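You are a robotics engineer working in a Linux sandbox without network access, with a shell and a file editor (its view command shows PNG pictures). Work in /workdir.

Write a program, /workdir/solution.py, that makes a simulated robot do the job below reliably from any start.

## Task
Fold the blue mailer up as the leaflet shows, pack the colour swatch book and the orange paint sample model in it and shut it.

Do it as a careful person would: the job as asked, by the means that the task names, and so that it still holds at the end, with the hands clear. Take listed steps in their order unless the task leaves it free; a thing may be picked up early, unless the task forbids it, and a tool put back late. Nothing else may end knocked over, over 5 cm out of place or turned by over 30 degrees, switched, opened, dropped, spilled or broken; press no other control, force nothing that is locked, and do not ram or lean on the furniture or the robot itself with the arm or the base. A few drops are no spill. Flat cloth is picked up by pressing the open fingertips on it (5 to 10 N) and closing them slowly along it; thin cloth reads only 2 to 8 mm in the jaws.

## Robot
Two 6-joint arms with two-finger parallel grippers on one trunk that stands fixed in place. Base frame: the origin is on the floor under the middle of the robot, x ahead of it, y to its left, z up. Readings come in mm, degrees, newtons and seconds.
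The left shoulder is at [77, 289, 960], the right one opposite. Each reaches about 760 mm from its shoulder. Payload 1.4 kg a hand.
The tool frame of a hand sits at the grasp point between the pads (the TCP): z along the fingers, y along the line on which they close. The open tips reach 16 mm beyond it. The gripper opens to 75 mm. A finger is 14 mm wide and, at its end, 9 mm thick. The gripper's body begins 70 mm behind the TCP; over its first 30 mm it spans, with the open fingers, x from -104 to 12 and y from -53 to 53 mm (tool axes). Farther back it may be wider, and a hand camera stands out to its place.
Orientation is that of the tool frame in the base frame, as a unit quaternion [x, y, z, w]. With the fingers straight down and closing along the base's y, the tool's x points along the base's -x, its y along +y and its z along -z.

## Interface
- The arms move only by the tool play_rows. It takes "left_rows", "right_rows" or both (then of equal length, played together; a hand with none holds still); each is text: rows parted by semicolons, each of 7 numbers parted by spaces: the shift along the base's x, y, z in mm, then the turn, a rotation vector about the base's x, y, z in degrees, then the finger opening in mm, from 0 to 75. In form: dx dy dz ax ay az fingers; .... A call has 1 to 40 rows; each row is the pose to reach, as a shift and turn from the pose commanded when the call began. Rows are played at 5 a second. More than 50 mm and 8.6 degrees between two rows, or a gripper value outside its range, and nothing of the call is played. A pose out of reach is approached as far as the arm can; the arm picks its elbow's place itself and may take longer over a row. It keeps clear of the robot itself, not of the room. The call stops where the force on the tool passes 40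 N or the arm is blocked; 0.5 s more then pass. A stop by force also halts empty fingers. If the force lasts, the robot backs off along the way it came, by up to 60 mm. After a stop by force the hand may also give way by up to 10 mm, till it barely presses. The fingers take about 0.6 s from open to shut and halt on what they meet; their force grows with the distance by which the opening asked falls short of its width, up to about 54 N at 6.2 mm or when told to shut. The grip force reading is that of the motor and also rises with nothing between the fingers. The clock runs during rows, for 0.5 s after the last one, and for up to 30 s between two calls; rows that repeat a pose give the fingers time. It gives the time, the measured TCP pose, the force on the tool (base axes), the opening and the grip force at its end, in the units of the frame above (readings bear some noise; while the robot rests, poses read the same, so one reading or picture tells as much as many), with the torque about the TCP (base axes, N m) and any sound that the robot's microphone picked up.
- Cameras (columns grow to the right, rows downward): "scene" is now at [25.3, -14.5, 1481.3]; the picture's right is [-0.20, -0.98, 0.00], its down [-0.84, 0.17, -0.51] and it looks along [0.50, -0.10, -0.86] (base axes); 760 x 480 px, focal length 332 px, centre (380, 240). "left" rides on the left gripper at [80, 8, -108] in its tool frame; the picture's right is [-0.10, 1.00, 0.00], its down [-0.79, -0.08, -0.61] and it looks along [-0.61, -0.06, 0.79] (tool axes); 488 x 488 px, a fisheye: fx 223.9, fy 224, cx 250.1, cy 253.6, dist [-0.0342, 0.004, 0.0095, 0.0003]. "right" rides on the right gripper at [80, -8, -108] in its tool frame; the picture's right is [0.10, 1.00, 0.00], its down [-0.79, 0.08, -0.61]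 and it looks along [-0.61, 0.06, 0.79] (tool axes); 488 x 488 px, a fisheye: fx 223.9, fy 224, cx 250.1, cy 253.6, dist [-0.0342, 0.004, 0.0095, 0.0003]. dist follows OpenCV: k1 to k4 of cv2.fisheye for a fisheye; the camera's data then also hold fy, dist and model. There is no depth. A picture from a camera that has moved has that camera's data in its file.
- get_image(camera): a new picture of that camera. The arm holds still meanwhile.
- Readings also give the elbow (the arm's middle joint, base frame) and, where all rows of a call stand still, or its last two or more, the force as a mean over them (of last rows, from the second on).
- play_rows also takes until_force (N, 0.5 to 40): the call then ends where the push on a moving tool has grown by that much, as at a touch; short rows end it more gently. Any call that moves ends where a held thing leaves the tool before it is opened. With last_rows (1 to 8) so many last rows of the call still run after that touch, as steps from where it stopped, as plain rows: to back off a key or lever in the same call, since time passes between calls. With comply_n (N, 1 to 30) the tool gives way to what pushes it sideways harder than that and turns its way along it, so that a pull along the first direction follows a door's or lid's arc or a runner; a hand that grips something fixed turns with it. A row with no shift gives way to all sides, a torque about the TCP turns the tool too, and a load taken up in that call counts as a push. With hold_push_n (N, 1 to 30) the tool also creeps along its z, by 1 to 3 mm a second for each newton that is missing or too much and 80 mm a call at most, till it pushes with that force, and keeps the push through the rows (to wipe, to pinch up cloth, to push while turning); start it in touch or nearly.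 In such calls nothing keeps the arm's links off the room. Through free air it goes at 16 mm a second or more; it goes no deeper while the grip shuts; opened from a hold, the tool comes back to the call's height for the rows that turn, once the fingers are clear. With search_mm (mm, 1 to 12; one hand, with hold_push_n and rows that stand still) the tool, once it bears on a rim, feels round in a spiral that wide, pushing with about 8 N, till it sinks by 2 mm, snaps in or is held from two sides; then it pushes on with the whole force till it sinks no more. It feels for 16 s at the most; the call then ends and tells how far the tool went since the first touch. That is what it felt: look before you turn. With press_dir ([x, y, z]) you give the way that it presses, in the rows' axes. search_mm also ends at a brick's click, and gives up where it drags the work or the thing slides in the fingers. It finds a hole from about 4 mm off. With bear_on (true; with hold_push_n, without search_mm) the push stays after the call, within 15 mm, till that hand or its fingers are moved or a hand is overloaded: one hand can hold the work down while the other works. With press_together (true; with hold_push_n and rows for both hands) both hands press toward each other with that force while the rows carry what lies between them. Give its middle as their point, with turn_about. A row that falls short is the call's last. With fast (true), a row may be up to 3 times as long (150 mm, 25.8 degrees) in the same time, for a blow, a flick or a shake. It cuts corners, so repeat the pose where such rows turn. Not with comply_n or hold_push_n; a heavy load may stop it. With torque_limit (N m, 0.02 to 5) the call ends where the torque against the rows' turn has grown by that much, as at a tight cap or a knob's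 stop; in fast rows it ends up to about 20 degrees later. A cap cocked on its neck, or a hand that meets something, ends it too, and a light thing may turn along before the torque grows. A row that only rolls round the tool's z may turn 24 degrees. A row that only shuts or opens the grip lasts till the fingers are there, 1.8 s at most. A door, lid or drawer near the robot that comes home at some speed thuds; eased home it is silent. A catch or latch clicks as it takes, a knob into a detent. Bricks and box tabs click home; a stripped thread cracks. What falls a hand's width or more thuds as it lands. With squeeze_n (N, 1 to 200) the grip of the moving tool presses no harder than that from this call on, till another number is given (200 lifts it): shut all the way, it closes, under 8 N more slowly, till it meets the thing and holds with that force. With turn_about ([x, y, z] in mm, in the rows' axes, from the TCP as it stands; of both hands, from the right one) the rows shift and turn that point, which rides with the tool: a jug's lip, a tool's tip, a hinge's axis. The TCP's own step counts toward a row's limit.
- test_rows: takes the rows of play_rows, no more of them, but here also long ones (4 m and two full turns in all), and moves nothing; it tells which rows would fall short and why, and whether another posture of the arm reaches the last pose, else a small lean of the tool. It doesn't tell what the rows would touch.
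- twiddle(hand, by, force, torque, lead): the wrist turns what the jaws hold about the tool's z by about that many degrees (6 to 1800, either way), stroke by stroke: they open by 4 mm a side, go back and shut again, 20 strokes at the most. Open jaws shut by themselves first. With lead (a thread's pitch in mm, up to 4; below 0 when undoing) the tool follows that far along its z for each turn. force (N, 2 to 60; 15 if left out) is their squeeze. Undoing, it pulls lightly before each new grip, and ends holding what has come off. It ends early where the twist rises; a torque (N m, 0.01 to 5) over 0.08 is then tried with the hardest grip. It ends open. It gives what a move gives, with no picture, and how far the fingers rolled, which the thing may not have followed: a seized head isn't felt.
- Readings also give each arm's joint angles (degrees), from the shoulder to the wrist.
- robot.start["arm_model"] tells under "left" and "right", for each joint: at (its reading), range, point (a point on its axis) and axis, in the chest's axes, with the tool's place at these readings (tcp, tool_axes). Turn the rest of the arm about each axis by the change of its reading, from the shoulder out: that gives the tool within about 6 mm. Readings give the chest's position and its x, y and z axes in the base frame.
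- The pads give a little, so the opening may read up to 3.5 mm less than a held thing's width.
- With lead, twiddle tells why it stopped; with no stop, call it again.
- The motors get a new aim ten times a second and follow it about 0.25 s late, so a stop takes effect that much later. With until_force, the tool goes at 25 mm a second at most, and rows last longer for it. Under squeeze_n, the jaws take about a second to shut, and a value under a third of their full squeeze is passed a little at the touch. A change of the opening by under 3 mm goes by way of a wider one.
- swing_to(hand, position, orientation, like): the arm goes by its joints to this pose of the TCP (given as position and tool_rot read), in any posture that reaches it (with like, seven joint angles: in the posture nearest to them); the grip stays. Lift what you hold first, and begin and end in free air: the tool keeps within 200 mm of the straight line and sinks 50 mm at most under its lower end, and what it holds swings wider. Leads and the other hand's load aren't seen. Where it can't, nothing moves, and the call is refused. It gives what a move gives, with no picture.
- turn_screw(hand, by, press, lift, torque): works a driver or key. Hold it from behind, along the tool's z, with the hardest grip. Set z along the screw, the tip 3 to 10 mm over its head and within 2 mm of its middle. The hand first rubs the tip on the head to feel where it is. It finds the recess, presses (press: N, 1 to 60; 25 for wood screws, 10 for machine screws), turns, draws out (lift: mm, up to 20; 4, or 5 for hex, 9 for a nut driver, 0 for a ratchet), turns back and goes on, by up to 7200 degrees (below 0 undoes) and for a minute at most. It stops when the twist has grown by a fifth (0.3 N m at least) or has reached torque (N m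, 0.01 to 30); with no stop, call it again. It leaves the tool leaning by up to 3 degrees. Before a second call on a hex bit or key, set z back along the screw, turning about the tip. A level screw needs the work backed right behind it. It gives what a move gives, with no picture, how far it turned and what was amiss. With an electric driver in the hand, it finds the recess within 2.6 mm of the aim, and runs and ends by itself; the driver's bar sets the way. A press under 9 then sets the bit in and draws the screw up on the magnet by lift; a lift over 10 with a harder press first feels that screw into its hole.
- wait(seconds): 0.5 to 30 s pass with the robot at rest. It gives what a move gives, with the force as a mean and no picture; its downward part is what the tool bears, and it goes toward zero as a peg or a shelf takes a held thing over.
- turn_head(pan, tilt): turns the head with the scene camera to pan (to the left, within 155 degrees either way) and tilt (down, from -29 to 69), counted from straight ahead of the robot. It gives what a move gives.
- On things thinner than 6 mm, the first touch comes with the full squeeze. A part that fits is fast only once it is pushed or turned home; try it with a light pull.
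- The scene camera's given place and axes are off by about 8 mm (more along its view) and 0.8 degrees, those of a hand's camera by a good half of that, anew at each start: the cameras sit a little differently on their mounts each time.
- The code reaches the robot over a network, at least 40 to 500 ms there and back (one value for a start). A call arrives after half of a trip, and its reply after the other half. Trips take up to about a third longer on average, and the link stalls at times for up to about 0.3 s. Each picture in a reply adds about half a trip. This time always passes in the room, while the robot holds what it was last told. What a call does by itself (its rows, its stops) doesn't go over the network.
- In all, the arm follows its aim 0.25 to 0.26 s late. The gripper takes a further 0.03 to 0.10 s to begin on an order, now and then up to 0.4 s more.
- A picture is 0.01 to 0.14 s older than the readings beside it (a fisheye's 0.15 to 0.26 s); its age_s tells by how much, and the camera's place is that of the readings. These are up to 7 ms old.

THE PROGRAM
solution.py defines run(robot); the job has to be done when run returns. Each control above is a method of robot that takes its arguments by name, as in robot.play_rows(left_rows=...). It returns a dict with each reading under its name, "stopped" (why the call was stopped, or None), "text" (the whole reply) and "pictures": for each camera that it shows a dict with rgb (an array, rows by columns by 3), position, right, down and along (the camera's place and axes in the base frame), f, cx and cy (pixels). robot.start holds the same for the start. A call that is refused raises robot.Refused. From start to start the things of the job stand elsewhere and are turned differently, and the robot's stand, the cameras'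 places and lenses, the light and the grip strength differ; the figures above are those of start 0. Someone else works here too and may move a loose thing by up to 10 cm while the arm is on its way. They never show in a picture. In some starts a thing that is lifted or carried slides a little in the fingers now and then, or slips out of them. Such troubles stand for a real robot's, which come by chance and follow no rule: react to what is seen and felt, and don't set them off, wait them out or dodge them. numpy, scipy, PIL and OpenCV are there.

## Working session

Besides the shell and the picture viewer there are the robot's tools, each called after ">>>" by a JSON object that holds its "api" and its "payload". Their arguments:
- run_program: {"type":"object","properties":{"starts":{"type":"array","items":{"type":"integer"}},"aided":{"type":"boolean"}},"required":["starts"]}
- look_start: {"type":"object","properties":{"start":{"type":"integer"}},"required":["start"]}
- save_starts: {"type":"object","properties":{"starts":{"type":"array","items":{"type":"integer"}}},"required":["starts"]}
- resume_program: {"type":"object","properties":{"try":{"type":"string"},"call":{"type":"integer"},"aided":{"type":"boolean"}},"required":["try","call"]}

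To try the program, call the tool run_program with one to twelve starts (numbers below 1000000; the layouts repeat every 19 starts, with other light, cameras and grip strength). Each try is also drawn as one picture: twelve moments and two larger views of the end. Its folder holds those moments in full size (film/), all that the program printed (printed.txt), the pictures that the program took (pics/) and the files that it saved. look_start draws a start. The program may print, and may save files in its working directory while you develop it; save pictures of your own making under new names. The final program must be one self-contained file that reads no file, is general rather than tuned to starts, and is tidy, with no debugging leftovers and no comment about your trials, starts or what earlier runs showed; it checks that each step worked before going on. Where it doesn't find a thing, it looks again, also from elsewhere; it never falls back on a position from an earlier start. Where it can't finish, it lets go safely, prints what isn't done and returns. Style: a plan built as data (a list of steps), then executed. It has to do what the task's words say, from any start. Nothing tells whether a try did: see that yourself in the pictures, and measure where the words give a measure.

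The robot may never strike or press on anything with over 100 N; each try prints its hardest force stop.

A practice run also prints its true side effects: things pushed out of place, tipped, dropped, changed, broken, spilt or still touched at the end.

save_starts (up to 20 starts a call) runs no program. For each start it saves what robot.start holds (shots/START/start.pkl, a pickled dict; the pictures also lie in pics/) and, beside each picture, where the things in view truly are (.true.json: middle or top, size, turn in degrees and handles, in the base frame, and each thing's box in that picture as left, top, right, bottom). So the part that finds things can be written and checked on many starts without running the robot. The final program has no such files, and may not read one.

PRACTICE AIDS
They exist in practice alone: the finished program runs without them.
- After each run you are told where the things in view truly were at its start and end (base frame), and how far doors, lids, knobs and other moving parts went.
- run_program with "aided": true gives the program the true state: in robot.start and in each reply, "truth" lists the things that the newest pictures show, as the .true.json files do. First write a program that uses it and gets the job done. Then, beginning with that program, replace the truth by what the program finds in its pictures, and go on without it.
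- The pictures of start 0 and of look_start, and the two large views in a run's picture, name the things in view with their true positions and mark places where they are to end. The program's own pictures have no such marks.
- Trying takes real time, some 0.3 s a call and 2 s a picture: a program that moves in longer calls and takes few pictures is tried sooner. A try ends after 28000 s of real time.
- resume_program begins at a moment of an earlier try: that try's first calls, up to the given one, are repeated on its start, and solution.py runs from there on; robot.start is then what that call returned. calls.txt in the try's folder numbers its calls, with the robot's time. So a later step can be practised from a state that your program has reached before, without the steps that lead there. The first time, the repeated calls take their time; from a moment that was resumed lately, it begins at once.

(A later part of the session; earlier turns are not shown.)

```bash
cd /workdir; cat act.py plan.py
```

```text
from eye import *

# ---------------------------------------------------------------- moving the robot

ROW_SHIFT, ROW_TURN = 44, 8.2
EMPTY = .9  # shut fingers that read less than this hold nothing
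LEASH = 132  # a command that lies farther beyond the hand makes the arm count as blocked


class Trouble(Exception):
    """A step went otherwise than it should."""


class Aim(NamedTuple):
    """A commanded pose in the base frame."""
    tip: np.ndarray
    axes: np.ndarray
    gap: float

    @property
    def tcp(self):
        return self.tip - TIP * self.axes[:, 2]


def between(start, ends, shift, turn):
    """Rows that lead through the aims in steps of at most so many millimetres and degrees."""
    rows = []
    for end in ends:
        swing = rotvec(end.axes @ start.axes.T)
        count = int(max(np.linalg.norm(end.tip - start.tip) / shift, np.linalg.norm(swing) / turn)) + 1
        rows += [Aim(start.tip + share * (end.tip - start.tip), spin(share * swing) @ start.axes,
                     start.gap + share * (end.gap - start.gap)) for share in np.arange(1, count + 1) / count]
        start = end
    return rows


def within_reach(hand, aim):
    """The aim, leaned and shifted as little as it takes for the arm to reach it."""
    probes = np.r_[np.zeros((1, 6)), np.eye(6)]
    for _ in range(14):
        room = solve_joints(hand, aim.tip + probes[:, :3], spin(probes[:, 3:]) @ aim.axes)[1]
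        if room[0] >= 1:
            return aim
        slope = room[1:] - room[0]
        change = np.clip(slope * (1.3 - room[0]) / (slope @ slope + 1e-6), -4, 4)
        aim = Aim(aim.tip + change[:3], spin(change[3:]) @ aim.axes, aim.gap)
    raise Trouble(f'a pose is out of the {hand} arm\'s reach')


class Rig:
    """The robot, moved by poses in the mailer's frame."""

    def __init__(self, robot):
        self.robot, self.reading, self.belief = robot, robot.start, Belief()
        self.aims = {hand: self.read(hand) for hand in HANDS}
        self.lag = {hand: np.zeros(6) for hand in HANDS}
        self.holder = self.held_way = self.held_error = None  # the hand that the mailer goes with, and its pose on it
        self.mount_fits, self.heard = {hand: [] for hand in HANDS}, ''
        self.loads = {}  # points of a carried thing, in the axes of its hand
        self.adrift = set()  # the hands whose commanded pose is known only roughly
        self.vigour = 1  # the share of the planned forces that is used
        for hand in HANDS:
            view, aim = View(hand, robot.start['pictures'][hand]), self.aims[hand]
            self.belief.nominal[hand] = self.belief.mount[hand] = np.linalg.inv(frame(aim.axes, aim.tip)) @ view.given

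    def call(self, control, **arguments):
        try:
            reply = getattr(self.robot, control)(**arguments)
        except self.robot.Refused as refusal:
            raise Trouble(f'{control} was refused: {refusal}') from refusal
        self.heard += str(reply.get('heard', ''))
        if 'left_position' in reply:
            self.reading = reply
        return reply

    def check_grips(self):
        for hand in HANDS:
            if (hand == self.holder or hand in self.loads) and self.opening(hand) < EMPTY:
                raise Trouble(f'the {hand} hand has lost what it held')

    def wait(self, seconds):
        self.call('wait', seconds=seconds)

    def read(self, hand):
        axes = Rotation.from_quat(self.reading[hand + '_tool_rot']).as_matrix()
        return Aim(self.reading[hand + '_position'] + TIP * axes[:, 2], axes, min(max(self.opening(hand), 0), 75))

    def opening(self, hand):
        return self.reading[hand + '_opening']

    def joints(self, hand, aim=None):
        return solve_joints(hand, *(aim or self.read(hand))[:2])[0]

    def true_frame(self, hand):
        tip, axes = hand_pose(hand, self.joints(hand) + self.belief.offsets(hand))
        return frame(axes, tip)

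    def where(self, hand):
        """The pose that a hand has, in the mailer's frame."""
        local = np.linalg.inv(self.belief.pose) @ self.true_frame(hand)
        return Way(local[:3, 3], local[:3, :3], self.aims[hand].gap)

    def local(self, way):
        """A pose in the base frame, in the mailer's frame."""
        return way._replace(at=out_of(self.belief.pose, way.at), axes=self.belief.pose[:3, :3].T @ way.axes)

    def view(self, camera):
        view = View(camera, self.call('get_image', camera=camera)['pictures'][camera])
        if camera in HANDS and len(self.mount_fits[camera]) < 4 and self.opening(camera) > 35:
            change, share = find_mount(view, self.belief.nominal[camera], self.opening(camera))
            if share > .85:
                self.mount_fits[camera].append(change)
                self.belief.mount[camera] = nudged(self.belief.nominal[camera], np.mean(self.mount_fits[camera], 0))
        parts = [into(self.true_frame(hand), load) for hand, load in self.loads.items()]
        for hand in HANDS:
            arm = arm_parts(hand, self.joints(hand) + self.belief.offsets(hand), self.read(hand).gap)
            parts += arm[:3] if hand == camera else arm
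        view.hide(self.belief.camera(view)[0], parts)
        return view

    def command(self, hand, way, pose=None):
        """The joint angles to command for a pose, given that the joints read wrong and give under a load."""
        pose = self.belief.pose if pose is None else pose
        q, room = solve_joints(hand, into(pose, way.tip), pose[:3, :3] @ way.axes)
        if room < -14:
            raise Trouble(f'a pose is out of the {hand} arm\'s reach')
        if way.press:
            motion = jacobian(hand, q, Y * way.pad * way.gap / 2)[:3]
            give = motion[2] / JOINT_STIFFNESS
            q = q - give * self.vigour * min(way.press, LEASH / np.linalg.norm(motion @ give))
        return q - self.belief.offsets(hand)

    def aim(self, hand, way, pose=None):
        return Aim(*hand_pose(hand, self.command(hand, way, pose)), way.gap)

    def play(self, hand, aims, shift=36, turn=ROW_TURN, **options):
        rows = [within_reach(hand, row) for row in between(self.aims[hand], aims, shift, turn)]
        while rows:
            start, rows = self.aims[hand], between(self.aims[hand], rows, ROW_SHIFT + .1, ROW_TURN + .1)
            text = ';'.join(' '.join(f'{v:.2f}' for v in (*(row.tcp - start.tcp), *rotvec(row.axes @ start.axes.T),
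                                                          np.clip(row.gap, 0, 75))) for row in rows[:40])
            reply = self.call('play_rows', **{hand + '_rows': text}, **options)
            short = next((reply[key] for key in reply if 'out of reach' in key), None)
            cut = reply['stopped'] or short
            last = min(int(cut.split('row ')[1].split()[0]) if cut else 40, len(rows), 40) - 1
            if reply['stopped']:  # a stop resets the commanded poses of both hands
                other, pressing, rows = OTHER[hand], self.aims[OTHER[hand]], rows[last:]
                self.aims = {hand: self.read(hand)._replace(gap=rows[0].gap), other: self.read(other)._replace(gap=pressing.gap)}
                self.adrift.update(HANDS)
                if 'blocked' in cut:
                    self.vigour = max(self.vigour - .08, .8)
                if 'left the tool' not in cut:
                    raise Trouble(cut)
                if other == self.holder:
                    self.play(other, [pressing])
            elif short:
                self.aims[hand] = self.read(hand)._replace(gap=rows[last].gap)
                self.adrift.add(hand)
                raise Trouble(f'the {hand} arm fell short in {short}')
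            else:
                self.aims[hand], rows = rows[last], rows[last + 1:]
            self.check_grips()

    def regain(self, hand):
        """Makes sure of the commanded pose, by commanding outright the one that the hand has."""
        if hand in self.adrift:
            self.aims[hand] = self.read(hand)._replace(gap=self.aims[hand].gap)
            self.call('swing_to', hand=hand, position=self.aims[hand].tcp.tolist(),
                      orientation=Rotation.from_matrix(self.aims[hand].axes).as_quat().tolist(),
                      like=list(self.reading[hand + '_joint angles']))
            self.adrift.discard(hand)

    def go(self, hand, *ways, steady=False, **pace):
        """Goes through poses. With steady, it keeps making up for what the joints gave way when last eased."""
        self.lag[hand] = self.lag[hand] * steady
        self.play(hand, [Aim(*hand_pose(hand, self.command(hand, way) + self.lag[hand]), way.gap) for way in ways], **pace)

    def ease(self, hand, *ways, keep=.85):
        """Goes pose by pose, each time making up for what the soft joints gave way at the last one."""
        for way in ways:
            self.track()
            lag = keep * (self.joints(hand, self.aims[hand]) - self.joints(hand))
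            self.lag[hand] = lag * min(1, 9 / max(abs(lag).max(), 1e-6))
            self.go(hand, way, steady=True, shift=14, turn=6)

    def held_place(self):
        """Where the mailer is, going by the holding hand alone."""
        held = self.true_frame(self.holder)
        turn = held[:3, :3] @ self.held_way.axes.T
        yaw = np.arctan2(turn[1, 0] - turn[0, 1], turn[0, 0] + turn[1, 1]) / RAD
        return vec(*(held[:3, 3] - spin(Z * yaw) @ self.held_way.tip)[:2], yaw)

    def track(self):
        """Lets the believed mailer go along with the hand that holds it."""
        if self.holder:
            place = self.held_place()
            self.belief.mean[Belief.PLACE] = place + spin(Z * place[2]) @ self.held_error

    def anchor(self):
        if self.holder:
            place = self.held_place()
            error = self.belief.place - place
            self.held_error = spin(-Z * place[2]) @ vec(*error[:2], wrap(error[2]))

    def clearance(self, hand, path, gap, frames):
        """For each pose on a path of joint angles, the room between the hand and the card, the table and the other hand."""
        hull = np.r_[finger_points(max(gap, self.opening(hand)), 12), HAND_BODY, self.loads.get(hand, HAND_BODY[:0])]
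        points = np.array([hull @ axes.T + tip for tip, axes in (hand_pose(hand, q + self.belief.offsets(hand)) for q in path)])
        others = into(self.true_frame(OTHER[hand]), vec((0, 0, 0), (-30, 0, -60), (-44, 0, -120), (-44, 0, -180), (70, 0, -130)))
        motor = wrist_motor(hand, np.array(path) + self.belief.offsets(hand))
        rooms = (card_distance(points.reshape(-1, 3), frames), card_distance(motor.reshape(-1, 3), frames) - MOTOR_RADIUS,
                 points[..., 2] - TABLE - 25, np.linalg.norm(points[:, :, None] - others, axis=3) - 70)
        return np.min([room.reshape(len(path), -1).min(1) for room in rooms], 0)

    def travel(self, hand, way, pose=None):
        """Goes through free air by the joints, rising on the way as far as it takes to clear the mailer."""
        self.regain(hand)
        start, end, frames = self.joints(hand, self.aims[hand]), self.command(hand, way, pose), self.belief.frames()
        gap, count, routes = max(way.gap, self.aims[hand].gap), int(abs(end - start).max() / 6) + 2, []
        ends, at_ends = vec(*[hand_pose(hand, q)[0] for q in (start, end)]), self.clearance(hand, [start, end], gap, frames)
        least = min(2, *[solve_joints(hand, *hand_pose(hand, q))[1] for q in (start, end)]) - 4
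        for rise, inward in itertools.product((0, 50, 110, 180, 250), (0, 60, 140)):
            def raised(q, share):
                tip, axes = hand_pose(hand, q)
                return solve_joints(hand, tip + share * (rise * Z + inward * unit((arm_root(hand) - tip) * (1, 1, 0))), axes)

            shares = np.linspace(0, 1, int(np.hypot(rise, inward) / 35) + 2)[1:-1]
            path, room = zip(*[raised(start, share) for share in shares],
                             *[raised(start + share * (end - start), 1) for share in np.linspace(0, 1, count + 1)],
                             *[raised(end, share) for share in shares[::-1]])
            if min(room) > least:
                away = np.linalg.norm(vec(*[hand_pose(hand, q)[0] for q in path])[:, None] - ends, axis=2)
                wanted = np.minimum((at_ends - 4 + .15 * away).min(1), 22)
                routes.append(((self.clearance(hand, path, gap, frames) - wanted).min(), path))
                if routes[-1][0] > 0:
                    break
        if not routes:
            raise Trouble(f'the {hand} arm has no way there')
        self.tight(max(route[0] for route in routes))
        path = [*max(routes, key=lambda route: route[0])[1], end]
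        gaps = np.linspace(self.aims[hand].gap, way.gap, len(path))
        self.play(hand, [Aim(*hand_pose(hand, q), g) for q, g in zip(path, gaps)], shift=ROW_SHIFT)

    def park(self, hand):
        tip = vec(270, 400 * SIGN[hand], 930)
        self.regain(hand)
        if np.linalg.norm(self.aims[hand].tip - tip) > 45:
            self.travel(hand, Way(tip, spin(Z * 25 * SIGN[hand]) @ DOWN, self.aims[hand].gap), np.eye(4))

    def touch_down(self, hand, way):
        """Sets both fingertips on the card, and learns from that how high they truly are."""
        way = way._replace(at=way.tip, pad=0)
        self.ease(hand, way.but(5 * Z))
        self.go(hand, way, *[way.but(press=8)] * 3, steady=True, shift=6)
        q, rows, misses = self.joints(hand) + self.belief.offsets(hand), np.zeros((2, len(self.belief.mean))), []
        tip, axes = hand_pose(hand, q)
        for row, pad in zip(rows, (1, -1)):
            offset = Y * pad * way.gap / 2
            row[Belief.JOINTS[hand]] = row[Belief.POSTURE[hand]] = jacobian(hand, q, offset)[2]
            row[Belief.HEIGHT] = -1
            misses.append(into(self.belief.pose, way.tip + way.axes @ offset)[2] - (tip + axes @ offset)[2])
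        self.belief.observe(rows, np.clip(misses, -5, 5), .6)
        return misses
from job import *

# ---------------------------------------------------------------- the plan


class Step(NamedTuple):
    name: str
    action: object
    arguments: tuple = ()
    creases: dict = {}  # the least angles at which the step has to leave them
    spare: float = 0    # it is done over once if they stand less than this beyond those
    packs: str = ''
    locks: dict = {}    # the angles and spreads of the creases that stay put after it

    def worked(self, job, first):
        return job.holds(self.packs) if self.packs else job.shows(self.creases, self.spare * first)


def side_steps(side):
    return [Step(f'{side} back ear', Job.fold_ear, (side, 'back'), {f'{side} back ear': 58}, 14),
            Step(f'{side} front ear', Job.fold_ear, (side, 'front'), {f'{side} front ear': 58}, 14),
            Step(f'{side} outer wall', Job.raise_side, (side,), {f'{side} outer': 27}),
            Step(f'{side} inner wall', Job.roll_side, (side,), {f'{side} outer': 78, f'{side} inner': 75}, locks={
                'front': (85.5, 1.5), 'back': (88, 2), f'{side} front ear': (89.5, .5), f'{side} back ear': (89.5, .5),
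                f'{side} outer': (89.5, .5), f'{side} top': (84, 3), f'{side} inner': (95, 3)})]


PLAN = [Step('survey', Job.survey),
        Step('front wall', Job.fold_front, (), {'front': 55}, 8),
        Step('back wall', Job.fold_back, (), {'back': 38}),
        Step('back wall upright', Job.set_back, (), {'back': 62}, 8),
        *side_steps(LEFT),
        *side_steps(RIGHT),
        Step('swatch book', Job.pack, ('book',), packs='book'),
        Step('paint sample', Job.pack, ('model',), packs='model'),
        *[Step(f'{side} wing', Job.fold_wing, (side,), {f'{side} wing': 74}, 8, locks={f'{side} wing': (91, 3)})
          for side in (RIGHT, LEFT)],
        Step('flap', Job.fold_flap, (), {'flap': 34}),
        Step('lid', Job.shut, (), {'lid': 81})]
ATTEMPTS = 5


def carry_out(job, step):
    """Does a step until it is seen to have worked; after trouble it lets go and finds the mailer anew."""
    troubled, job.shunned, job.vigour = False, [], 1
    for attempt in range(ATTEMPTS):
        try:
            if troubled and job.site:
                job.recover(step.creases)
                if (step.creases or step.packs) and step.worked(job, True):
                    return True
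            if attempt > 1:
                job.shunned.append(job.belief.place)
            troubled = False
            step.action(job, *step.arguments)
            if step.worked(job, attempt == 0):
                return True
        except (Trouble, np.linalg.LinAlgError) as trouble:
            print(f'{step.name}: {trouble}')
            troubled = True
    return False


def run(robot):
    job = Job(robot)
    for number, step in enumerate(PLAN):
        if not carry_out(job, step):
            print('Not done:', ', '.join(left.name for left in PLAN[number:]))
            break
        job.belief.locked.update(step.locks)
    else:
        print('The mailer is folded, packed and shut.')
    job.back_off()
```

```bash
cd /workdir; cat ways.py
```

```text
from act import *

# ---------------------------------------------------------------- hand poses of the folds
# Poses at one side of the mailer are worked out for its left side; Way.on mirrors them.

SCOOP = 47  # a finger at this angle slides in under a raised edge
HOLD, LID_HOLD = 13, 11  # the forces with which a hand keeps the mailer on the table
# Creases spring back to about 0.6 of the angle that they were held at, so they are bent well beyond square.
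FRONT_FOLD, BACK_RAISE, BACK_FOLD, EAR_FOLD, WING_FOLD = 150, 104, 152, 146, 152
FLAP_RAISE, FLAP_FOLD, LID_BROKEN, LID_TUCKED, LID_SEATED = 83, 114, 48, 66, 80
LID_DEPTH = 100
# The flap's angle by the lid's. It has to clear the front wall, but folded too hard it no longer holds the lid shut.
FLAP_BY_LID = (0, 15, LID_BROKEN, 58), (FLAP_FOLD, 108, 108, 113)
UPRIGHT = 94
BACKSTOP_OFF = vec(-40, -50, 35)
OFF_LID = 6  # a hand in the mailer leans this far from the lid
LID_BACK = -12  # this takes the wing out of the way of the hand at the back ear
WALL_LOW = 70  # walls that lean out this far lift their ears clear of the rising side
GRIP = {'front': 25, 'lid': 87, 'flap': 28}  # how far from the crease the fingertips hold
WALL_GRIP, LID_GRIP, FLAP_GRIP = GRIP.values()


def straddle(hinge, inside, lean, gap, press=0):
    """One fingertip on the card inside a crease, the other one beyond the panel's edge."""
    return hinge.way(-inside, CARD / 2 + hinge.corner, 90 + lean, gap, press, pad=1)


def handle_ways(hinge):
    return [straddle(hinge, 9, -2, 75), straddle(hinge, 9, -2, 75).but(55 * Z), straddle(hinge, 5, 38, 56),
            hinge.way(hinge.width + 12, 4, SCOOP, 40, pad=-1), hinge.way(hinge.width + 14, 30, SCOOP, 40, pad=-1),
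            hinge.grip(SCOOP, hinge.width - 20)]


def hinges(name, hand, along, slants, angles=None):
    """Ways to hold a panel toward the hand's own side, leaning to that side, with the gripper's body off the table."""
    return [Hinge(name, -along * SIGN[hand], -slant * SIGN[hand], flip, angles)
            for slant in slants for flip in (1, -1) if slant * SIGN[hand] * flip > -25]


def lid_hinges(hand, back, flat=True):
    """Ways to pinch the lid over the flap's corner, clear of the wing."""
    return [Hinge('lid', -along * SIGN[hand], -slant * SIGN[hand], -SIGN[hand], {'back': back})
            for along, slant in ((36, 32), (36, 42), (54, 64), (54, 75))[:4 if flat else 2]]


def flap_hinges(hand, lid=0):
    return [Hinge('flap', -25 * SIGN[hand], -slant * SIGN[hand], -SIGN[hand], {'back': 88, 'lid': lid}) for slant in (32, 45)]


def presser(hinge, press=0):
    """Shut fingers that reach over the front wall and keep the base down."""
    return hinge.way(-38, CARD / 2 + hinge.corner, 70, 0, press).but(-.5 * hinge.origin[0] * X)


def under_flap(toward, angle):
    """A finger that raises the back wall, the lid and the flap as one, by the flap's edge."""
    point = (-48, np.interp(angle, [0, 90], [232, 214]))
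    way = touching(panel_frames({'back': angle}), 'flap', point, leaning(toward, 50))
    return way.but(max(9 - way.at[2], 0) * Z)


def behind_ear(end, wall, angle):
    """A finger that folds an ear in, while the hand keeps clear of the lid's wing and of the other ear."""
    if end == 'front':
        height, axes = -78, leaning(np.interp(angle, [20, 70, 100, 144], [192, 220, 220, 208]), 52, 210)
    else:
        toward = np.interp(angle, [0, 45, 80, 115, 146], [200, 222, 238, 252, 257])
        height, axes = 82, leaning(toward, np.interp(angle, [0, 45, 80, 115, 146], [54, 53, 44, 35, 32]))
    name = f'left {end} ear'
    return touching(panel_frames({end: wall, name: angle}), name, (-122, height), axes)


def at_side(x, z, tilt, gap=0, forward=1, pad=0):
    return Way(vec(x, -12, z), spin(29 * forward * X) @ leaning(180, tilt), gap, 0, pad)


def under_side(angle):
    """A finger that raises the side's three panels as one."""
    return at_side(-88.3 - 100 * cos(angle) - 4 * sin(angle), 100 * sin(angle) - 4 * cos(angle),
                   np.interp(angle, [30, 90], [48, 20]), forward=np.interp(angle, [30, 80], [0, 1]))


def rolling(angle):
    """One finger rolls the inner wall over, while the other one stays outside the outer wall."""
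    x, z = -85 + 42 * sin(angle) - 2 * cos(angle), 61 + 42 * cos(angle) + 2 * sin(angle)
    outer = np.interp(angle, [115, 160], [-108, -91])
    return at_side(x, z, np.interp(angle, [0, 90], [20, 0]), 0 if angle < 40 else x - outer, pad=-1)


def ear_ways(end):
    return [behind_ear(end, 87, angle) for angle in (-15, 60, EAR_FOLD)] + [behind_ear(end, 87, -15).but(vec(-35, 0, 25))]


def side_ways(side):
    return [way.on(side) for way in (*ear_ways('front'), at_side(-235, 10, 48, forward=0), under_side(60), under_side(90))]


def roll_ways(side):
    ways = [under_side(25).but(-30 * X), under_side(60), under_side(90), *map(rolling, (45, 90, 178)), at_side(-85, 90, 0)]
    return [way.on(side) for way in ways]


def behind_wing(angles, angle):
    axes = leaning(np.interp(angle, [20, 155], [182, 240]), 52)
    return touching(panel_frames({**angles, 'left wing': angle}), 'left wing', (-118, 172), axes)


def over_lid(option, tilt, at, gap, front, press=0):
    """Fingers that close from the front to the back; at is the tip of the front (1) or the rear one (-1)."""
    slant, flip = option
    turn = spin(tilt * X)
    return Way(at + turn @ Z * 6.7 * abs(sin(slant)), turn @ leaning(180, slant, 90 * flip), gap, press, -front * flip)


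def astride(option, back, lid, flap, spare=0):
    """One fingertip on the flap and one on the lid: the gap between them sets the angle of the flap."""
    frames, tilt = panel_frames({'back': back, 'lid': lid, 'flap': flap}), np.clip(back + lid - 124, -8, 30)
    front, normal = into(frames['flap'], (0, 250, -CARD / 2)), frames['lid'][:3, 2]
    gap = (into(frames['lid'], (0, 212, -CARD / 2)) - front) @ normal / (spin(tilt * X) @ Y @ normal)
    return over_lid(option, tilt, front, min(gap + spare, 75), 1)


def shutting(option, lid, press=0, gap=75):
    """The rear fingertip on the lid, the front one clear of the front wall."""
    return over_lid(option, -4, into(panel_frames({'back': 90, 'lid': lid})['lid'], (0, 171, -CARD / 2)), gap, -1, press)


def backstop(option, press=0):
    """Shut fingers that stand on the table before the front wall."""
    toward, turn = option
    return Way(vec(0, -54.5 - 6.9 * abs(cos(toward)), .6), leaning(toward, 48, toward + turn), 0, press)


def overlook(hand, middle, frames):
    """The pose, in the base frame, from which a hand's camera sees the table round a point."""
    top = max(into(matrix, PANELS[name].corners)[:, 2].max() for name, matrix in frames.items())
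    reach = middle[:2] - arm_root(hand)[:2]
    heading = np.arctan2(reach[1], reach[0]) / RAD
    at = arm_root(hand)[:2] + unit(reach) * np.clip(np.linalg.norm(reach) - 40, 300, 450)
    return Way(vec(*at, max(TABLE + 130, top + 25)), leaning(heading + 180, 15, heading + 90), 75)


def item_grip(option, at, yaw, gap=0):
    """Fingers across a thing that lies along the azimuth yaw, leaning toward the camera's side and across the thing."""
    slant, turn, roll = option
    axes = spin(Z * yaw) @ spin(roll * X) @ leaning(turn, slant, turn - 90)
    return Way(at + (6.7 * abs(sin(slant)) + max(gap, 40) / 2 * abs(sin(roll))) * Z, axes, gap)


def reach_room(hand, places, ways, lid=None):
    """For each place of the mailer, the least room that the poses leave to the arm's limits and to a lid upright at this y."""
    turns = Rotation.from_euler('z', places[:, 2:], degrees=True).as_matrix()[:, None]
    q, room = solve_joints(hand, at_places(places, vec(*[way.tip for way in ways])), turns @ vec(*[way.axes for way in ways]))
    if lid:
        motor = (wrist_motor(hand, q) - at_places(places, vec((0, lid, 0)))[:, None]) @ turns
        beside = np.linalg.norm(np.maximum(abs(motor) - (77, 0, 218), 0), axis=-1).min(-1)
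        room = np.minimum(room, 4 + (beside - MOTOR_RADIUS) / 2)
    return room.min(1)


class Need(NamedTuple):
    """Poses that a hand has to reach, in one of several ways."""
    hand: str
    ways: object
    options: list = (None,)
    limit: object = None  # the room that anything else leaves, for an option and the places
    lid: float = None     # where the upright lid stands, if the wrist comes near it

    def rooms(self, places):
        rooms = np.array([reach_room(self.hand, places, self.ways(option), self.lid) for option in self.options])
        return np.minimum(rooms, [self.limit(option, places) for option in self.options]) if self.limit else rooms

    def best(self, place):
        return self.options[self.rooms(place[None]).argmax()]


class Grip(NamedTuple):
    """A pinch by which a hand can carry the mailer."""
    hand: str
    hinge: Hinge
    angle: float
    radius: float
    tight: Way = None  # the pose that it has now, if it holds the card bent

    @property
    def way(self):
        return self.tight or self.hinge.grip(self.angle, self.radius)

    @property
    def entry(self):
        return [self.hinge.grip(self.angle, self.radius).but(back=back) for back in (0, self.hinge.depth(self.radius) + 26)]


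def plan_move(here, grips, held, hold, needs, crowding, renew):
    """The cheapest way to a place at which the needs are met, by carrying the mailer and changing grip.

    held is the number of the present grip and hold the need of the grip to end with; either may be None.
    With renew, the present grip will not do for that.
    Gives the way as pairs of a grip's number (or None) and a place, and the room left at its end.
    """
    spans = [here[k] + 15 * np.arange(min(-((here[k] - low) // 15), 0), max((high - here[k]) // 15, 0) + 1)
             for k, (low, high) in enumerate(((290, 545), (-75, 380)))] + [here[2] + np.arange(0, 360, 10)]
    places = np.stack(np.meshgrid(*spans, indexing='ij'), -1)
    cells, places = np.arange(places[..., 0].size).reshape(places.shape[:3]), places.reshape(-1, 3)
    start, crowded, count = abs(places - here).sum(1).argmin(), crowding(places), len(places)
    usable = np.flatnonzero(crowded < crowded[start] + 70)
    links = [(cells[:-1], cells[1:], .3), (cells[:, :-1], cells[:, 1:], .3), (cells, np.roll(cells, 1, 2), .5)]

    def spread(rooms, chosen):
        full = np.full(count, -99.)
        full[chosen] = rooms
        return full

    work, chosen = np.full(count, 99.), usable
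    for need in needs:
        work = np.minimum(work, spread(need.rooms(places[chosen]).max(0), chosen))
        chosen = np.flatnonzero(work >= min(work.max(), 10) - 30)
    rooms, edges = np.full((len(grips) + 1, count), -99.), []
    rooms[-1] = -99 if hold else work
    for number, grip in enumerate(grips):
        carrying = spread(reach_room(grip.hand, places[usable], [grip.way]), usable)
        carrying[start] = max(carrying[start], 1.1) if number == held else carrying[start]
        strain, able = .15 * np.maximum(10 - carrying, 0) + .04 * crowded, np.flatnonzero(carrying > 1)
        for a, b, cost in links:
            a, b = (ends[(carrying[a] > 1) & (carrying[b] > 1)] for ends in (a, b))
            edges.append((a + number * count, b + number * count, cost + (strain[a] + strain[b]) / 2))
        entering = np.minimum(reach_room(grip.hand, places[able], grip.entry), carrying[able])
        doors = able[entering > -1]
        edges.append((doors + number * count, doors + len(grips) * count, 5 + np.maximum(8 - entering[entering > -1], 0)))
        if hold and hold.hand == grip.hand and (not renew if number == held else grip.hinge in hold.options):
            holding = reach_room(grip.hand, places[chosen], hold.ways(grip.hinge))
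            rooms[number] = np.minimum(work, spread(holding, chosen))
    a, b, cost = map(np.concatenate, zip(*edges))
    effort, before = dijkstra(coo_matrix((cost, (a, b)), (rooms.size, rooms.size)), directed=False,
                              indices=start + count * (len(grips) if held is None else held), return_predecessors=True)
    route = [(effort + (np.maximum(15 - rooms, 0) + 3 * np.maximum(6 - rooms, 0) + .4 * crowded).ravel()).argmin()]
    while before[route[0]] >= 0:
        route.insert(0, before[route[0]])
    stops = [(node // count if node // count < len(grips) else None, places[node % count]) for node in route]
    return stops, rooms.flat[route[-1]]


class Push(NamedTuple):
    """A push on the edge of the flat blank, by shut fingers that slide on the table, trailing so as not to jam."""
    point: np.ndarray
    azimuth: float
    length: float

    def way(self, option, run, press=0):
        slant, lean, turn = option
        axes = spin(Z * self.azimuth) @ spin(slant * X) @ spin(lean * Y) @ leaning(turn, 0)
        return Way(self.point + spin(Z * self.azimuth) @ vec(run, 0, 6.7 * abs(sin(slant)) - CARD / 2), axes, 0, press)

    def outcome(self, places):
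        """Where it leaves the blank, which turns as far as friction spread over its whole face lets it."""
        lever, heading, turn = self.point - BLANK_MIDDLE, spin(Z * self.azimuth) @ X, 0
        for _ in range(10):
            turned = spin(Z * turn) @ lever
            turn += np.cross(turned, heading)[2] / (BLANK_RADIUS ** 2 + lever @ lever) * self.length / 10 / RAD
        shift = self.point + self.length * heading - spin(Z * turn) @ self.point
        return np.c_[at_places(places, shift[None])[:, 0, :2], places[:, 2] + turn]

    def need(self, hand, site):
        def ways(option):
            return [self.way(option, -RUN_UP).but(55 * Z), self.way(option, -RUN_UP), self.way(option, self.length + 10)]

        def limit(option, places):
            tips = at_places(places, vec(*[way.tip for way in ways(option)]))
            hull = at_places(places, np.concatenate([HAND_BODY @ way.axes.T + way.tip for way in ways(option)[1:]]))
            return np.min([tips[..., 0].min(1) - site.front - 8, site.back - hull[..., 0].max(1),
                           abs(tips[..., :2] - site.tray).max(2).min(1) - TRAY_HALF,
                           np.full(len(places), 26 - abs(option[0]) / 6 - abs(option[1] - 15) / 1.5)], 0) / 2

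        return Need(hand, ways, list(itertools.product((0, -20, 20, -38, 38), (0, 12, 22), (0, 180))), limit)


BLANK_MIDDLE, BLANK_RADIUS, RUN_UP = vec(0, 53, 0), 135, 16
PUSHES = [Push(vec(s * x, y, 0), 90 + s * (azimuth - 90), length)
          for x, y, azimuth in ((185, 47, 270), (185, -47, 90), (213.5, 28, 180), (213.5, -28, 180), (72, 232, 180),
                                (40, 269, 270), (25, -112, 90), (70, -112, 90), (128, 175, 180), (131, -77, 180))
          for s in (1, -1) for length in (30, 65, 110)]


def plan_push(here, worth, site):
    """The first of up to three pushes that take the flat blank to a place of more worth, or None."""
    places, costs, firsts, best = here[None], np.zeros(1), None, (worth(here[None])[0], None)
    for _ in range(3):
        rooms = np.array([np.max([push.need(hand, site).rooms(places) for hand in HANDS], (0, 1)) for push in PUSHES])
        number, source = np.nonzero(rooms > 1)
        if not len(source):
            break
        places = np.array([push.outcome(places) for push in PUSHES])[number, source]
        costs = costs[source] + 1.5 + .2 * np.maximum(8 - rooms[number, source], 0) + .03 * site.crowding({}, places)
        firsts, values = number if firsts is None else firsts[source], worth(places) - costs
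        kept = np.argsort(-values)[:40]
        places, costs, firsts = places[kept], costs[kept], firsts[kept]
        best = max(best, (values.max(), PUSHES[firsts[0]]), key=lambda pair: pair[0])
    return best[1]


def front_need(hand, site):
    return Need(hand, lambda hinge: handle_ways(hinge) + [hinge.grip(90, 40)], hinges('front', hand, 55, (-30, -15, 0, 15, 30)),
                lambda hinge, places: site.support(places, hinge.way(hinge.width + 8, 0, 0, 0)))


def wall_need(hand, *angles, rise=0):
    """To hold the front wall at these angles, and to lift the mailer at the first one."""
    return Need(hand, lambda hinge: [hinge.grip(angle, WALL_GRIP) for angle in angles] +
                [hinge.grip(angles[0], WALL_GRIP).but(rise * Z)], hinges('front', hand, 55, (20, 32)))


def by_lid(hinge, back, lid, press=0):
    """The pinch on the lid, with the back wall and the lid at these angles."""
    return hinge.at({'back': back}).grip(lid, LID_GRIP, 0, press)


def lid_need(hand, *angles, flat=True, rise=0, least=0):
    """To hold the lid with the back wall and the lid at these pairs of angles, and to lift the mailer at the first."""
    return Need(hand, lambda hinge: [by_lid(hinge, *pair) for pair in angles] + [by_lid(hinge, *angles[0]).but(rise * Z)],
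                [hinge for hinge in lid_hinges(hand, 88, flat) if abs(hinge.slant) > least])


def back_needs(hand):
    def pusher(toward):
        ways = [under_flap(toward, angle) for angle in (0, 45, 90, BACK_RAISE)]
        return [way.on(OTHER[hand]) for way in (*ways, ways[0].but(-50 * X + 30 * Z))]

    return [wall_need(hand, 45, WALL_LOW, rise=100),
            Need(hand, lambda hinge: [presser(hinge), presser(hinge).but(70 * Z)], hinges('front', hand, 55, (0,))),
            Need(OTHER[hand], pusher, (160, 175, 190)),
            Need(OTHER[hand], lambda hinge: Grip('', hinge, 0, LID_GRIP).entry, lid_hinges(OTHER[hand], 50))]


def back_ear_needs(side):
    return [lid_need(OTHER[side], (76, 0), (87, LID_BACK)), Need(side, lambda _: [way.on(side) for way in ear_ways('back')])]


def side_needs(side, second):
    hold = lid_need(OTHER[side], (88, 0), rise=70) if second else wall_need(OTHER[side], WALL_LOW, 89, rise=65)
    return [hold, Need(side, lambda _: side_ways(side))]


def roll_needs(side):
    return [lid_need(OTHER[side], (76, 0), (UPRIGHT, 0), least=40), Need(side, lambda _: roll_ways(side), lid=44)]


def wing_needs(side, angles):
    return [lid_need(OTHER[side], (88, 0), flat=False),
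            Need(side, lambda _: [behind_wing(angles, angle).but(out * X).on(side)
                                  for angle, out in ((-20, -45), (-20, 0), (60, 0), (WING_FOLD, 0))])]


def pack_need(hand, middle, yaw, rest):
    """To pick a thing up, clear of the mailer, and to set it down in it. Options are the grips for both."""
    def picks(option):
        return [item_grip(option[0], middle + (up - TABLE) * Z, yaw) for up in (-4, 70)]

    def limit(option, places):
        pick = picks(option)[0]
        hull = (HAND_BODY @ pick.axes.T + pick.tip)[:, :2] - places[:, None, :2]
        c, s = cos(places[:, 2:]), sin(places[:, 2:])
        beside = np.maximum(abs(c * hull[..., 0] + s * hull[..., 1]) - 130, abs(c * hull[..., 1] - s * hull[..., 0] - 5) - 60)
        room = np.minimum((beside.min(1) - 15) / 2, reach_room(hand, np.zeros((1, 3)), picks(option)))
        room = np.minimum(room, -40 * s[:, 0])  # the lid has to stand on the far side
        return np.minimum(room, 20) - abs(option[0][0]) / 8 - abs(option[0][2]) / 2

    options = [((slant, a, roll), (slant, b, OFF_LID))
               for slant in (-8, 0, 15, 30) for a in (0, 180) for b in (0, 180) for roll in (0, 8, -8, 14, -14, 20, -20)]
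    options.sort(key=lambda option: (reach_room(hand, np.zeros((1, 3)), picks(option))[0] < 3, abs(option[0][2])))
    return Need(hand, lambda option: [item_grip(option[1], rest + shift, 0) for shift in (0, 40 * Z, vec(0, -35, 85))],
                options[:12], limit, lid=53)


def flap_need(hand):
    return Need(hand, lambda hinge: [hinge.grip(angle, FLAP_GRIP) for angle in (0, 45, FLAP_RAISE)] +
                [hinge.grip(55, FLAP_GRIP).but(back=55)], flap_hinges(hand))


def tuck_need(hand):
    def ways(option):
        poses = [astride(option, 88, *pair) for pair in ((0, 45), (0, FLAP_FOLD), (30, FLAP_FOLD), (LID_TUCKED, FLAP_FOLD))]
        return [way.on(hand) for way in (*poses, poses[0].but(35 * Z), shutting(option, 55), shutting(option, 90))]

    return Need(hand, ways, [(slant * flip, flip) for slant in (-10, 0, 10, 20, 30) for flip in (1, -1)],
                lambda option, places: np.full(len(places), 25 - abs(option[0] - 10 * option[1]) / 3))


def backstop_need(hand, site):
    return Need(hand, lambda option: [backstop(option).but(shift).on(hand) for shift in (0, BACKSTOP_OFF)],
                [(265, 0), (265, 180), (245, 180), (225, 180), (285, 0)],
                lambda option, places: site.support(places, backstop(option)))
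```

```bash
cd /workdir; cat lg; echo; cat tr.py | head -40; ls runs | tail -20; ls runs/*220* | head; cat dev.py
```

```text
#!/bin/bash
# lg RUN [starts] [from-pattern] : logs of a run
R=$1; S=${2:-*}; P=${3:-.}
for s in ${S//,/ }; do for r in /workdir/runs/${R}_start$s; do echo "# $(basename $r)"; cut -c1-170 $r/log.txt | sed 's/  */ /g; s/ err\[-\?[01] -\?[01] y-\?[01]\]//; s/-0\b/0/g' | awk -v p="$P" 'f||$0~p{f=1;print}' ; done; done; date +%H:%M

"""tr.py RUN/START a b : the truth call by call"""
import pickle,sys
from dev import *
run=sys.argv[1].replace('/','_start'); a,b=map(int,sys.argv[2:4]); L=pickle.load(open(f'runs/{run}/log.pkl','rb')); T={}; said={}
M=pickle.load(open(f'runs/{run}/looks.pkl','rb'))
for n,(c,k,r) in enumerate(L,1):
    for t in r.get('truth') or []: T[t['name'].replace('blue mailer ','')]=t
    if a<=n<=b:
        m=T['blue mailer']; p=vec(*m['centre'][:2],m['yaw']); ang={s:T[v]['now'] for s,v in TRUE.items() if v in T}
        l=[l for l in M if l['n']<=n and 'post' in l][-1]; B=Belief(); B.mean=l['post']
        out=f'{n} {c[:4]} {ints(p)} t{m["tilt"]}'
        for h in HANDS:
            if h+'_rows' in k or k.get('hand')==h:
                ax=Rotation.from_quat(r[h+'_tool_rot']).as_matrix(); q=solve_joints(h,r[h+'_position']+TIP*ax[:,2],ax)[0]+B.offsets(h); tip,ax=hand_pose(h,q)
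                out+=f' {h[0]}[{ints(out_of(place_frame(p),tip))}] op{r[h+"_opening"]:.0f} F[{ints(spin(-Z*p[2])@r[h+"_force"])}]'
        ch={s:v for s,v in ang.items() if abs(v-said.get(s,0))>2}; said.update(ch)
        print(out,'|',' '.join(f'{SHORT[s]}={v:.0f}' for s,v in ch.items()))
047_start180
047_start182
047_start184
047_start185
047_start187
047_start188
048_start182
049_start182
050_start172
050_start174
050_start176
050_start178
050_start181
050_start183
050_start186
050_start189
050_start192
050_start199
050_start201
050_start220
calls.txt
film
film.png
log.pkl
log.txt
looks.pkl
marks2.pkl
pics
printed.txt
solution.py
"""development hooks: truth, logging, dry runs"""
import glob, copy, os, re, sys, pickle, contextlib, traceback, json
from job import *
np.set_printoptions(precision=1, suppress=True, linewidth=200)
TRUE = {'front': 'front wall', 'back': 'back wall', 'lid': 'lid', 'flap': 'tuck flap'}
SHORT = {'front': 'F', 'back': 'B', 'lid': 'lid', 'flap': 'fl'}
for s in HANDS:
    for a, b, c in (('front ear', 'front ear', 'fe'), ('back ear', 'back ear', 'be'), ('outer', 'outer wall', 'o'), ('top', 'wall top', 't'), ('inner', 'inner wall', 'i'), ('wing', 'lid wing', 'w')):
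        TRUE[f'{s} {a}'] = f'{s} {b}'; SHORT[f'{s} {a}'] = s[0] + c
LAY={0:((473,72,-33),(483,-290),(714,-79),238),1:((414,288,150),(344,-154),(650,-18),212),2:((333,200,-67),(428,-204),(657,-66),209),3:((411,312,-73),(467,-37),(689,52),234),4:((452,178,-66),(565,-257),(734,-140),292),5:((428,197,-106),(488,-260),(702,-92),234),6:((481,114,-77),(439,-228),(740,8),330),7:((377,293,-120),(530,-124),(724,-44),228),8:((421,258,-178),(321,-143),(689,-2),202),9:((462,254,-53),(515,-42),(730,40),234),10:((439,159,-115),(492,-192),(702,-120),244),11:((512,85,43),(438,-191),(756,-76),273),12:((490,245,-73),(508,-141),(766,65),340),13:((310,294,-123),(444,-134),(666,17),190),14:((427,276,-70),(468,-93),(724,100),292),15:((366,271,-47),(305,0),(586,8),177),16:((379,108,-80),(571,-200),(695,-162),292),17:((429,126,138),(391,-288),(650,-120),190),18:((461,132,-63),(504,-222),(740,-56),324)}
def ints(v): return ' '.join('%.0f' % x for x in v)
import act
_wr=act.within_reach; NUDGED={}
def wr(hand,aim):
    out=_wr(hand,aim); d=np.linalg.norm(rotvec(out.axes@aim.axes.T))+np.linalg.norm(out.tip-aim.tip)
    if d>3:
        w=[t.name+':%d'%t.lineno for t in traceback.extract_stack() if t.filename.endswith('job.py')][-2:]; k=' '.join(w); NUDGED[k]=max(NUDGED.get(k,0),round(d))
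    return out
act.within_reach=wr
import job as job_, plan
NAMES = {'book': 'colour swatch book', 'model': 'orange paint sample model'}
class Hooks:
    def __init__(s, robot):
        s.dry = getattr(robot, 'dry', False) is True; s.truth = {}; s.log = []; s.n = 0; s.looks = []
        s.heed(robot.start); s.marks = {}; s.resumed = None
        if not s.dry and robot.start['t'] > 5:
            best = []
            for f in sorted(glob.glob(f'/workdir/runs/*_start{start_number()}/marks2.pkl')):
                best += [(abs(m['reading']['t'] - robot.start['t']) + sum(abs(np.array(m['reading'][h + '_position']) - robot.start[h + '_position']).sum() for h in HANDS), f, m) for m in pickle.load(open(f, 'rb')).values()]
            e, f, m = min(best, key=lambda b: b[0]); print('resumed', f, m['step'], m['n'], 'off', round(e, 1))
            s.__dict__.update({k: v for k, v in m.items() if k != 'truth'}); s.robot, s.reading, s.resumed = robot, robot.start, m['step']
            s.truth = {**m['truth'], **s.truth}; s.belief.locked = {k: v for p in plan.PLAN[:[p.name for p in plan.PLAN].index(m['step'])] for k, v in p.locks.items()}; return
        super().__init__(robot)
        if s.dry:
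            s.tell(); _, tr, lf, ed = LAY[start_number() % 19]; s.site = Site(ed, lf[0] - 8, vec(*tr))
            job_.match_item = lambda v, c, name, *a: (s.find_item(name), 1); job_.find_site = lambda *a: s.site
    def tight(s, score):
        if score < -3: NUDGED['tight ' + [t.name+':%d'%t.lineno for t in traceback.extract_stack() if t.filename.endswith('job.py')][-1]] = round(score)
    def command(s, hand, way, pose=None): return super().command(hand, way._replace(press=0) if s.dry else way, pose)
    def heed(s, r):
        for t in r.get('truth') or []: s.truth[t['name'].replace('blue mailer ', '')] = t
    def call(s, control, **k):
        r = super().call(control, **k); s.n += 1; s.heed(r)
        s.log.append((control, k, {a: b for a, b in r.items() if a != 'pictures'}))
        if control == 'get_image' and not s.dry: s.last_pic = r['pictures'][k['camera']]
        for l in r.get('text', '').split('\n'):
            if re.search('click|sound|heard|thud|crack|microph', l): print(s.n, 'SOUND', l[:100])
        if r.get('stopped') and 'left the tool' not in r['stopped']: print(s.n, 'STOP', r['stopped'][:75])
        return r
    def true_state(s):
        m = s.truth['blue mailer']; return vec(*m['centre'][:2], m['yaw']), {k: s.truth[v]['now'] for k, v in TRUE.items() if v in s.truth}
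    def tell(s):
        p, a = s.true_state(); b = s.belief; b.assume(Belief.PLACE, p, vec(.4, .4, .35)); b.assume(Belief.HEIGHT, 741.25, .1)
        for k, v in a.items(): b.assume(Belief.CREASE[k], v, .6)
    def view(s, camera):
        if s.dry: s.n += 1; s.robot.r['t'] += 2; return type('V', (), dict(name='scene', given=np.eye(4)))
        v = super().view(camera); b = s.belief
        s.looks.append(dict(n=s.n, cam=camera, pic=s.last_pic, mean=b.mean.copy(), cov=b.cov.copy(), mount=dict(b.mount), nominal=b.nominal, locked=dict(b.locked), truth=dict(s.truth), reading={k: x for k, x in s.reading.items() if k not in ('pictures', 'truth', 'text')}))
        return v
    def posted(s, camera, old):
        b = s.belief; s.looks[-1].update(post=b.mean.copy(), share=b.share); jump = s.where(camera).at - old if camera in HANDS else vec(0)
        off = {k: (b.angles[k], v) for k, v in s.true_state()[1].items() if abs(b.angles[k] - v) > 9 and b.spread(k) < 4 and not ('ear' in k and s.crease(k.split()[0] + ' outer') > 80)} if 'blue mailer' in s.truth else {}
        if b.share < .66 or abs(jump).max() > 10 or off: print(s.n, 'look', camera, '%.2f' % b.share, f'[{ints(jump)}]', *[f'{SHORT[k]}~{x:.0f}/{v:.0f}' for k, (x, v) in off.items()])
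    def look(s, camera):
        s.track()
        if s.dry: return s.view(camera)
        old = s.where(camera).at if camera in HANDS else 0; k = len(s.looks); super().look(camera)
        if len(s.looks) > k + 1: print(s.n, 'FALLBACK')
        else: s.posted(camera, old)
    def look_along_ridge(s, hand):
        if s.dry: return s.view(hand)
        super().look_along_ridge(hand); s.looks[-1].update(post=s.belief.mean.copy(), share=s.belief.share)
    def find_mailer(s, *a):
        if s.dry: s.tell() if a else 0; return s.view('scene')
        v = super().find_mailer(*a); s.posted('scene', 0); return v
    def find_item(s, name, *a):
        if s.dry: t = s.truth[NAMES[name]]; return vec(*t['centre'][:2], t['yaw'])
        p = super().find_item(name, *a); t = s.truth.get(NAMES[name])
        if t and abs(p[:2] - t['centre'][:2]).max() > 20: print(s.n, 'item off', name, ints(p[:2] - t['centre'][:2]))
        return p
    def shows(s, *a): return s.dry or super().shows(*a)
    def holds(s, *a): return s.dry or super().holds(*a)
    def recover(s, creases):
        s.note('BEFORE'); s.view('scene'); super().recover(creases); s.note('AFTER')
    said = {}
    def note(s, tag, hand=None):
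        if s.dry: return print(' ', re.sub(r'np.int32\((\d+)\)', r'\1', tag)) if tag.startswith('station') and os.environ.get('V') else None
        if tag.startswith('station'): return
        out = f'{s.n} {tag}'; p, a = s.true_state() if 'blue mailer' in s.truth else (s.belief.place, s.belief.angles)
        if hand:
            f = s.belief.pose[:3, :3].T @ s.reading.get(hand + '_mean force', s.reading[hand + '_force'])
            out += f' {hand[0]}[{ints(s.where(hand).at)}] F[{ints(f)}] op{s.opening(hand):.0f}'
        if 'blue mailer' in s.truth:
            d = s.belief.pose[:2, :2].T @ (p[:2] - s.belief.place[:2]); m = s.truth['blue mailer']
            out += f' err[{ints(d)} y{wrap(p[2] - s.belief.place[2]):.0f}]' + (f' z{m["centre"][2] - 741:.0f} t{m["tilt"]}' if m['tilt'] or m['centre'][2] > 743 else '')
        ch = {k: v for k, v in a.items() if abs(v - s.said.get(k, 0)) > 2.5 or tag.isupper() and abs(v) > 2.5}; s.said = {**s.said, **ch}
        out += ' | ' + ' '.join(f'{SHORT[k]}={v:.0f}' for k, v in ch.items())
        if tag in ('END', 'SET', '== swatch book', '== paint sample') and s.truth:
            for n in NAMES.values():
                t = s.truth[n]; out += f' {n[:3]}[{ints(out_of(place_frame(p), vec(*t["centre"])))} y{wrap(t["yaw"] - p[2]):.0f} t{t.get("tilt")}]'
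        if tag in ('== survey', 'found', 'AFTER'): out += f' at {ints(p)} site {ints([s.site.front, s.site.back, *s.site.tray])}'
        print(out)
    def mark(s, step):
        if s.dry: return
        s.wait(.5); m = copy.deepcopy({k: v for k, v in s.__dict__.items() if k not in ('robot', 'log', 'looks', 'marks', 'last_pic', 'resumed', 'reading')})
        s.marks[s.n] = dict(m, step=step, reading={k: v for k, v in s.reading.items() if k not in ('pictures', 'truth', 'text')})
    def save(s):
        pickle.dump(s.marks, open('marks2.pkl', 'wb')); print('marks', ' '.join(f'{m["step"]}:{n}' for n, m in s.marks.items()).replace('left ', 'l').replace('right ', 'r'))
        pickle.dump(s.log, open('log.pkl', 'wb')); pickle.dump(s.looks, open('looks.pkl', 'wb'))
def start_number(): return int(os.environ.get('ST') or re.findall(r'start(\d+)', os.getcwd())[-1])
def whole(j, last=None):
    names = [p.name for p in plan.PLAN]
    for step in plan.PLAN[names.index(j.resumed or 'survey'):names.index(last or 'lid') + 1]:
        j.mark(step.name)
        def action(job, *a):
            try: step.action(job, *a)
            except Trouble as e:
                print('TROUBLE', [f'{t.name}:{t.lineno}' for t in traceback.extract_tb(e.__traceback__)[1:4]])
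                if job.dry: raise RuntimeError(e)
                raise
            job.note('-- ' + step.name)
        ok = plan.carry_out(j, step._replace(action=action)); j.note('== ' + step.name)
        if not ok: print('GAVE UP', step.name); break
        j.belief.locked.update(step.locks)
    j.mark('end'); j.back_off(); j.wait(30); j.view('scene'); j.note('END')
def main(robot, last=None, cls=Job):
    j = type('Dev', (Hooks, cls), {})(robot); NUDGED.clear()
    if j.dry: whole(j, last); return print('  nudged', NUDGED) if NUDGED else None
    with open('log.txt', 'w', buffering=1) as o, contextlib.redirect_stdout(o):
        try: whole(j, last)
        except BaseException as e:
            print('FAILED', repr(e)[:200], [f'{t.name}:{t.lineno}' for t in traceback.extract_tb(e.__traceback__)[1:]])
            try: j.note('END'); j.view('scene')
            except BaseException: pass
        finally:
            print('t', j.reading['t'], NUDGED); j.save()
            if not os.environ.get('SEE'): robot.turn_head(pan=150, tilt=-25)
```

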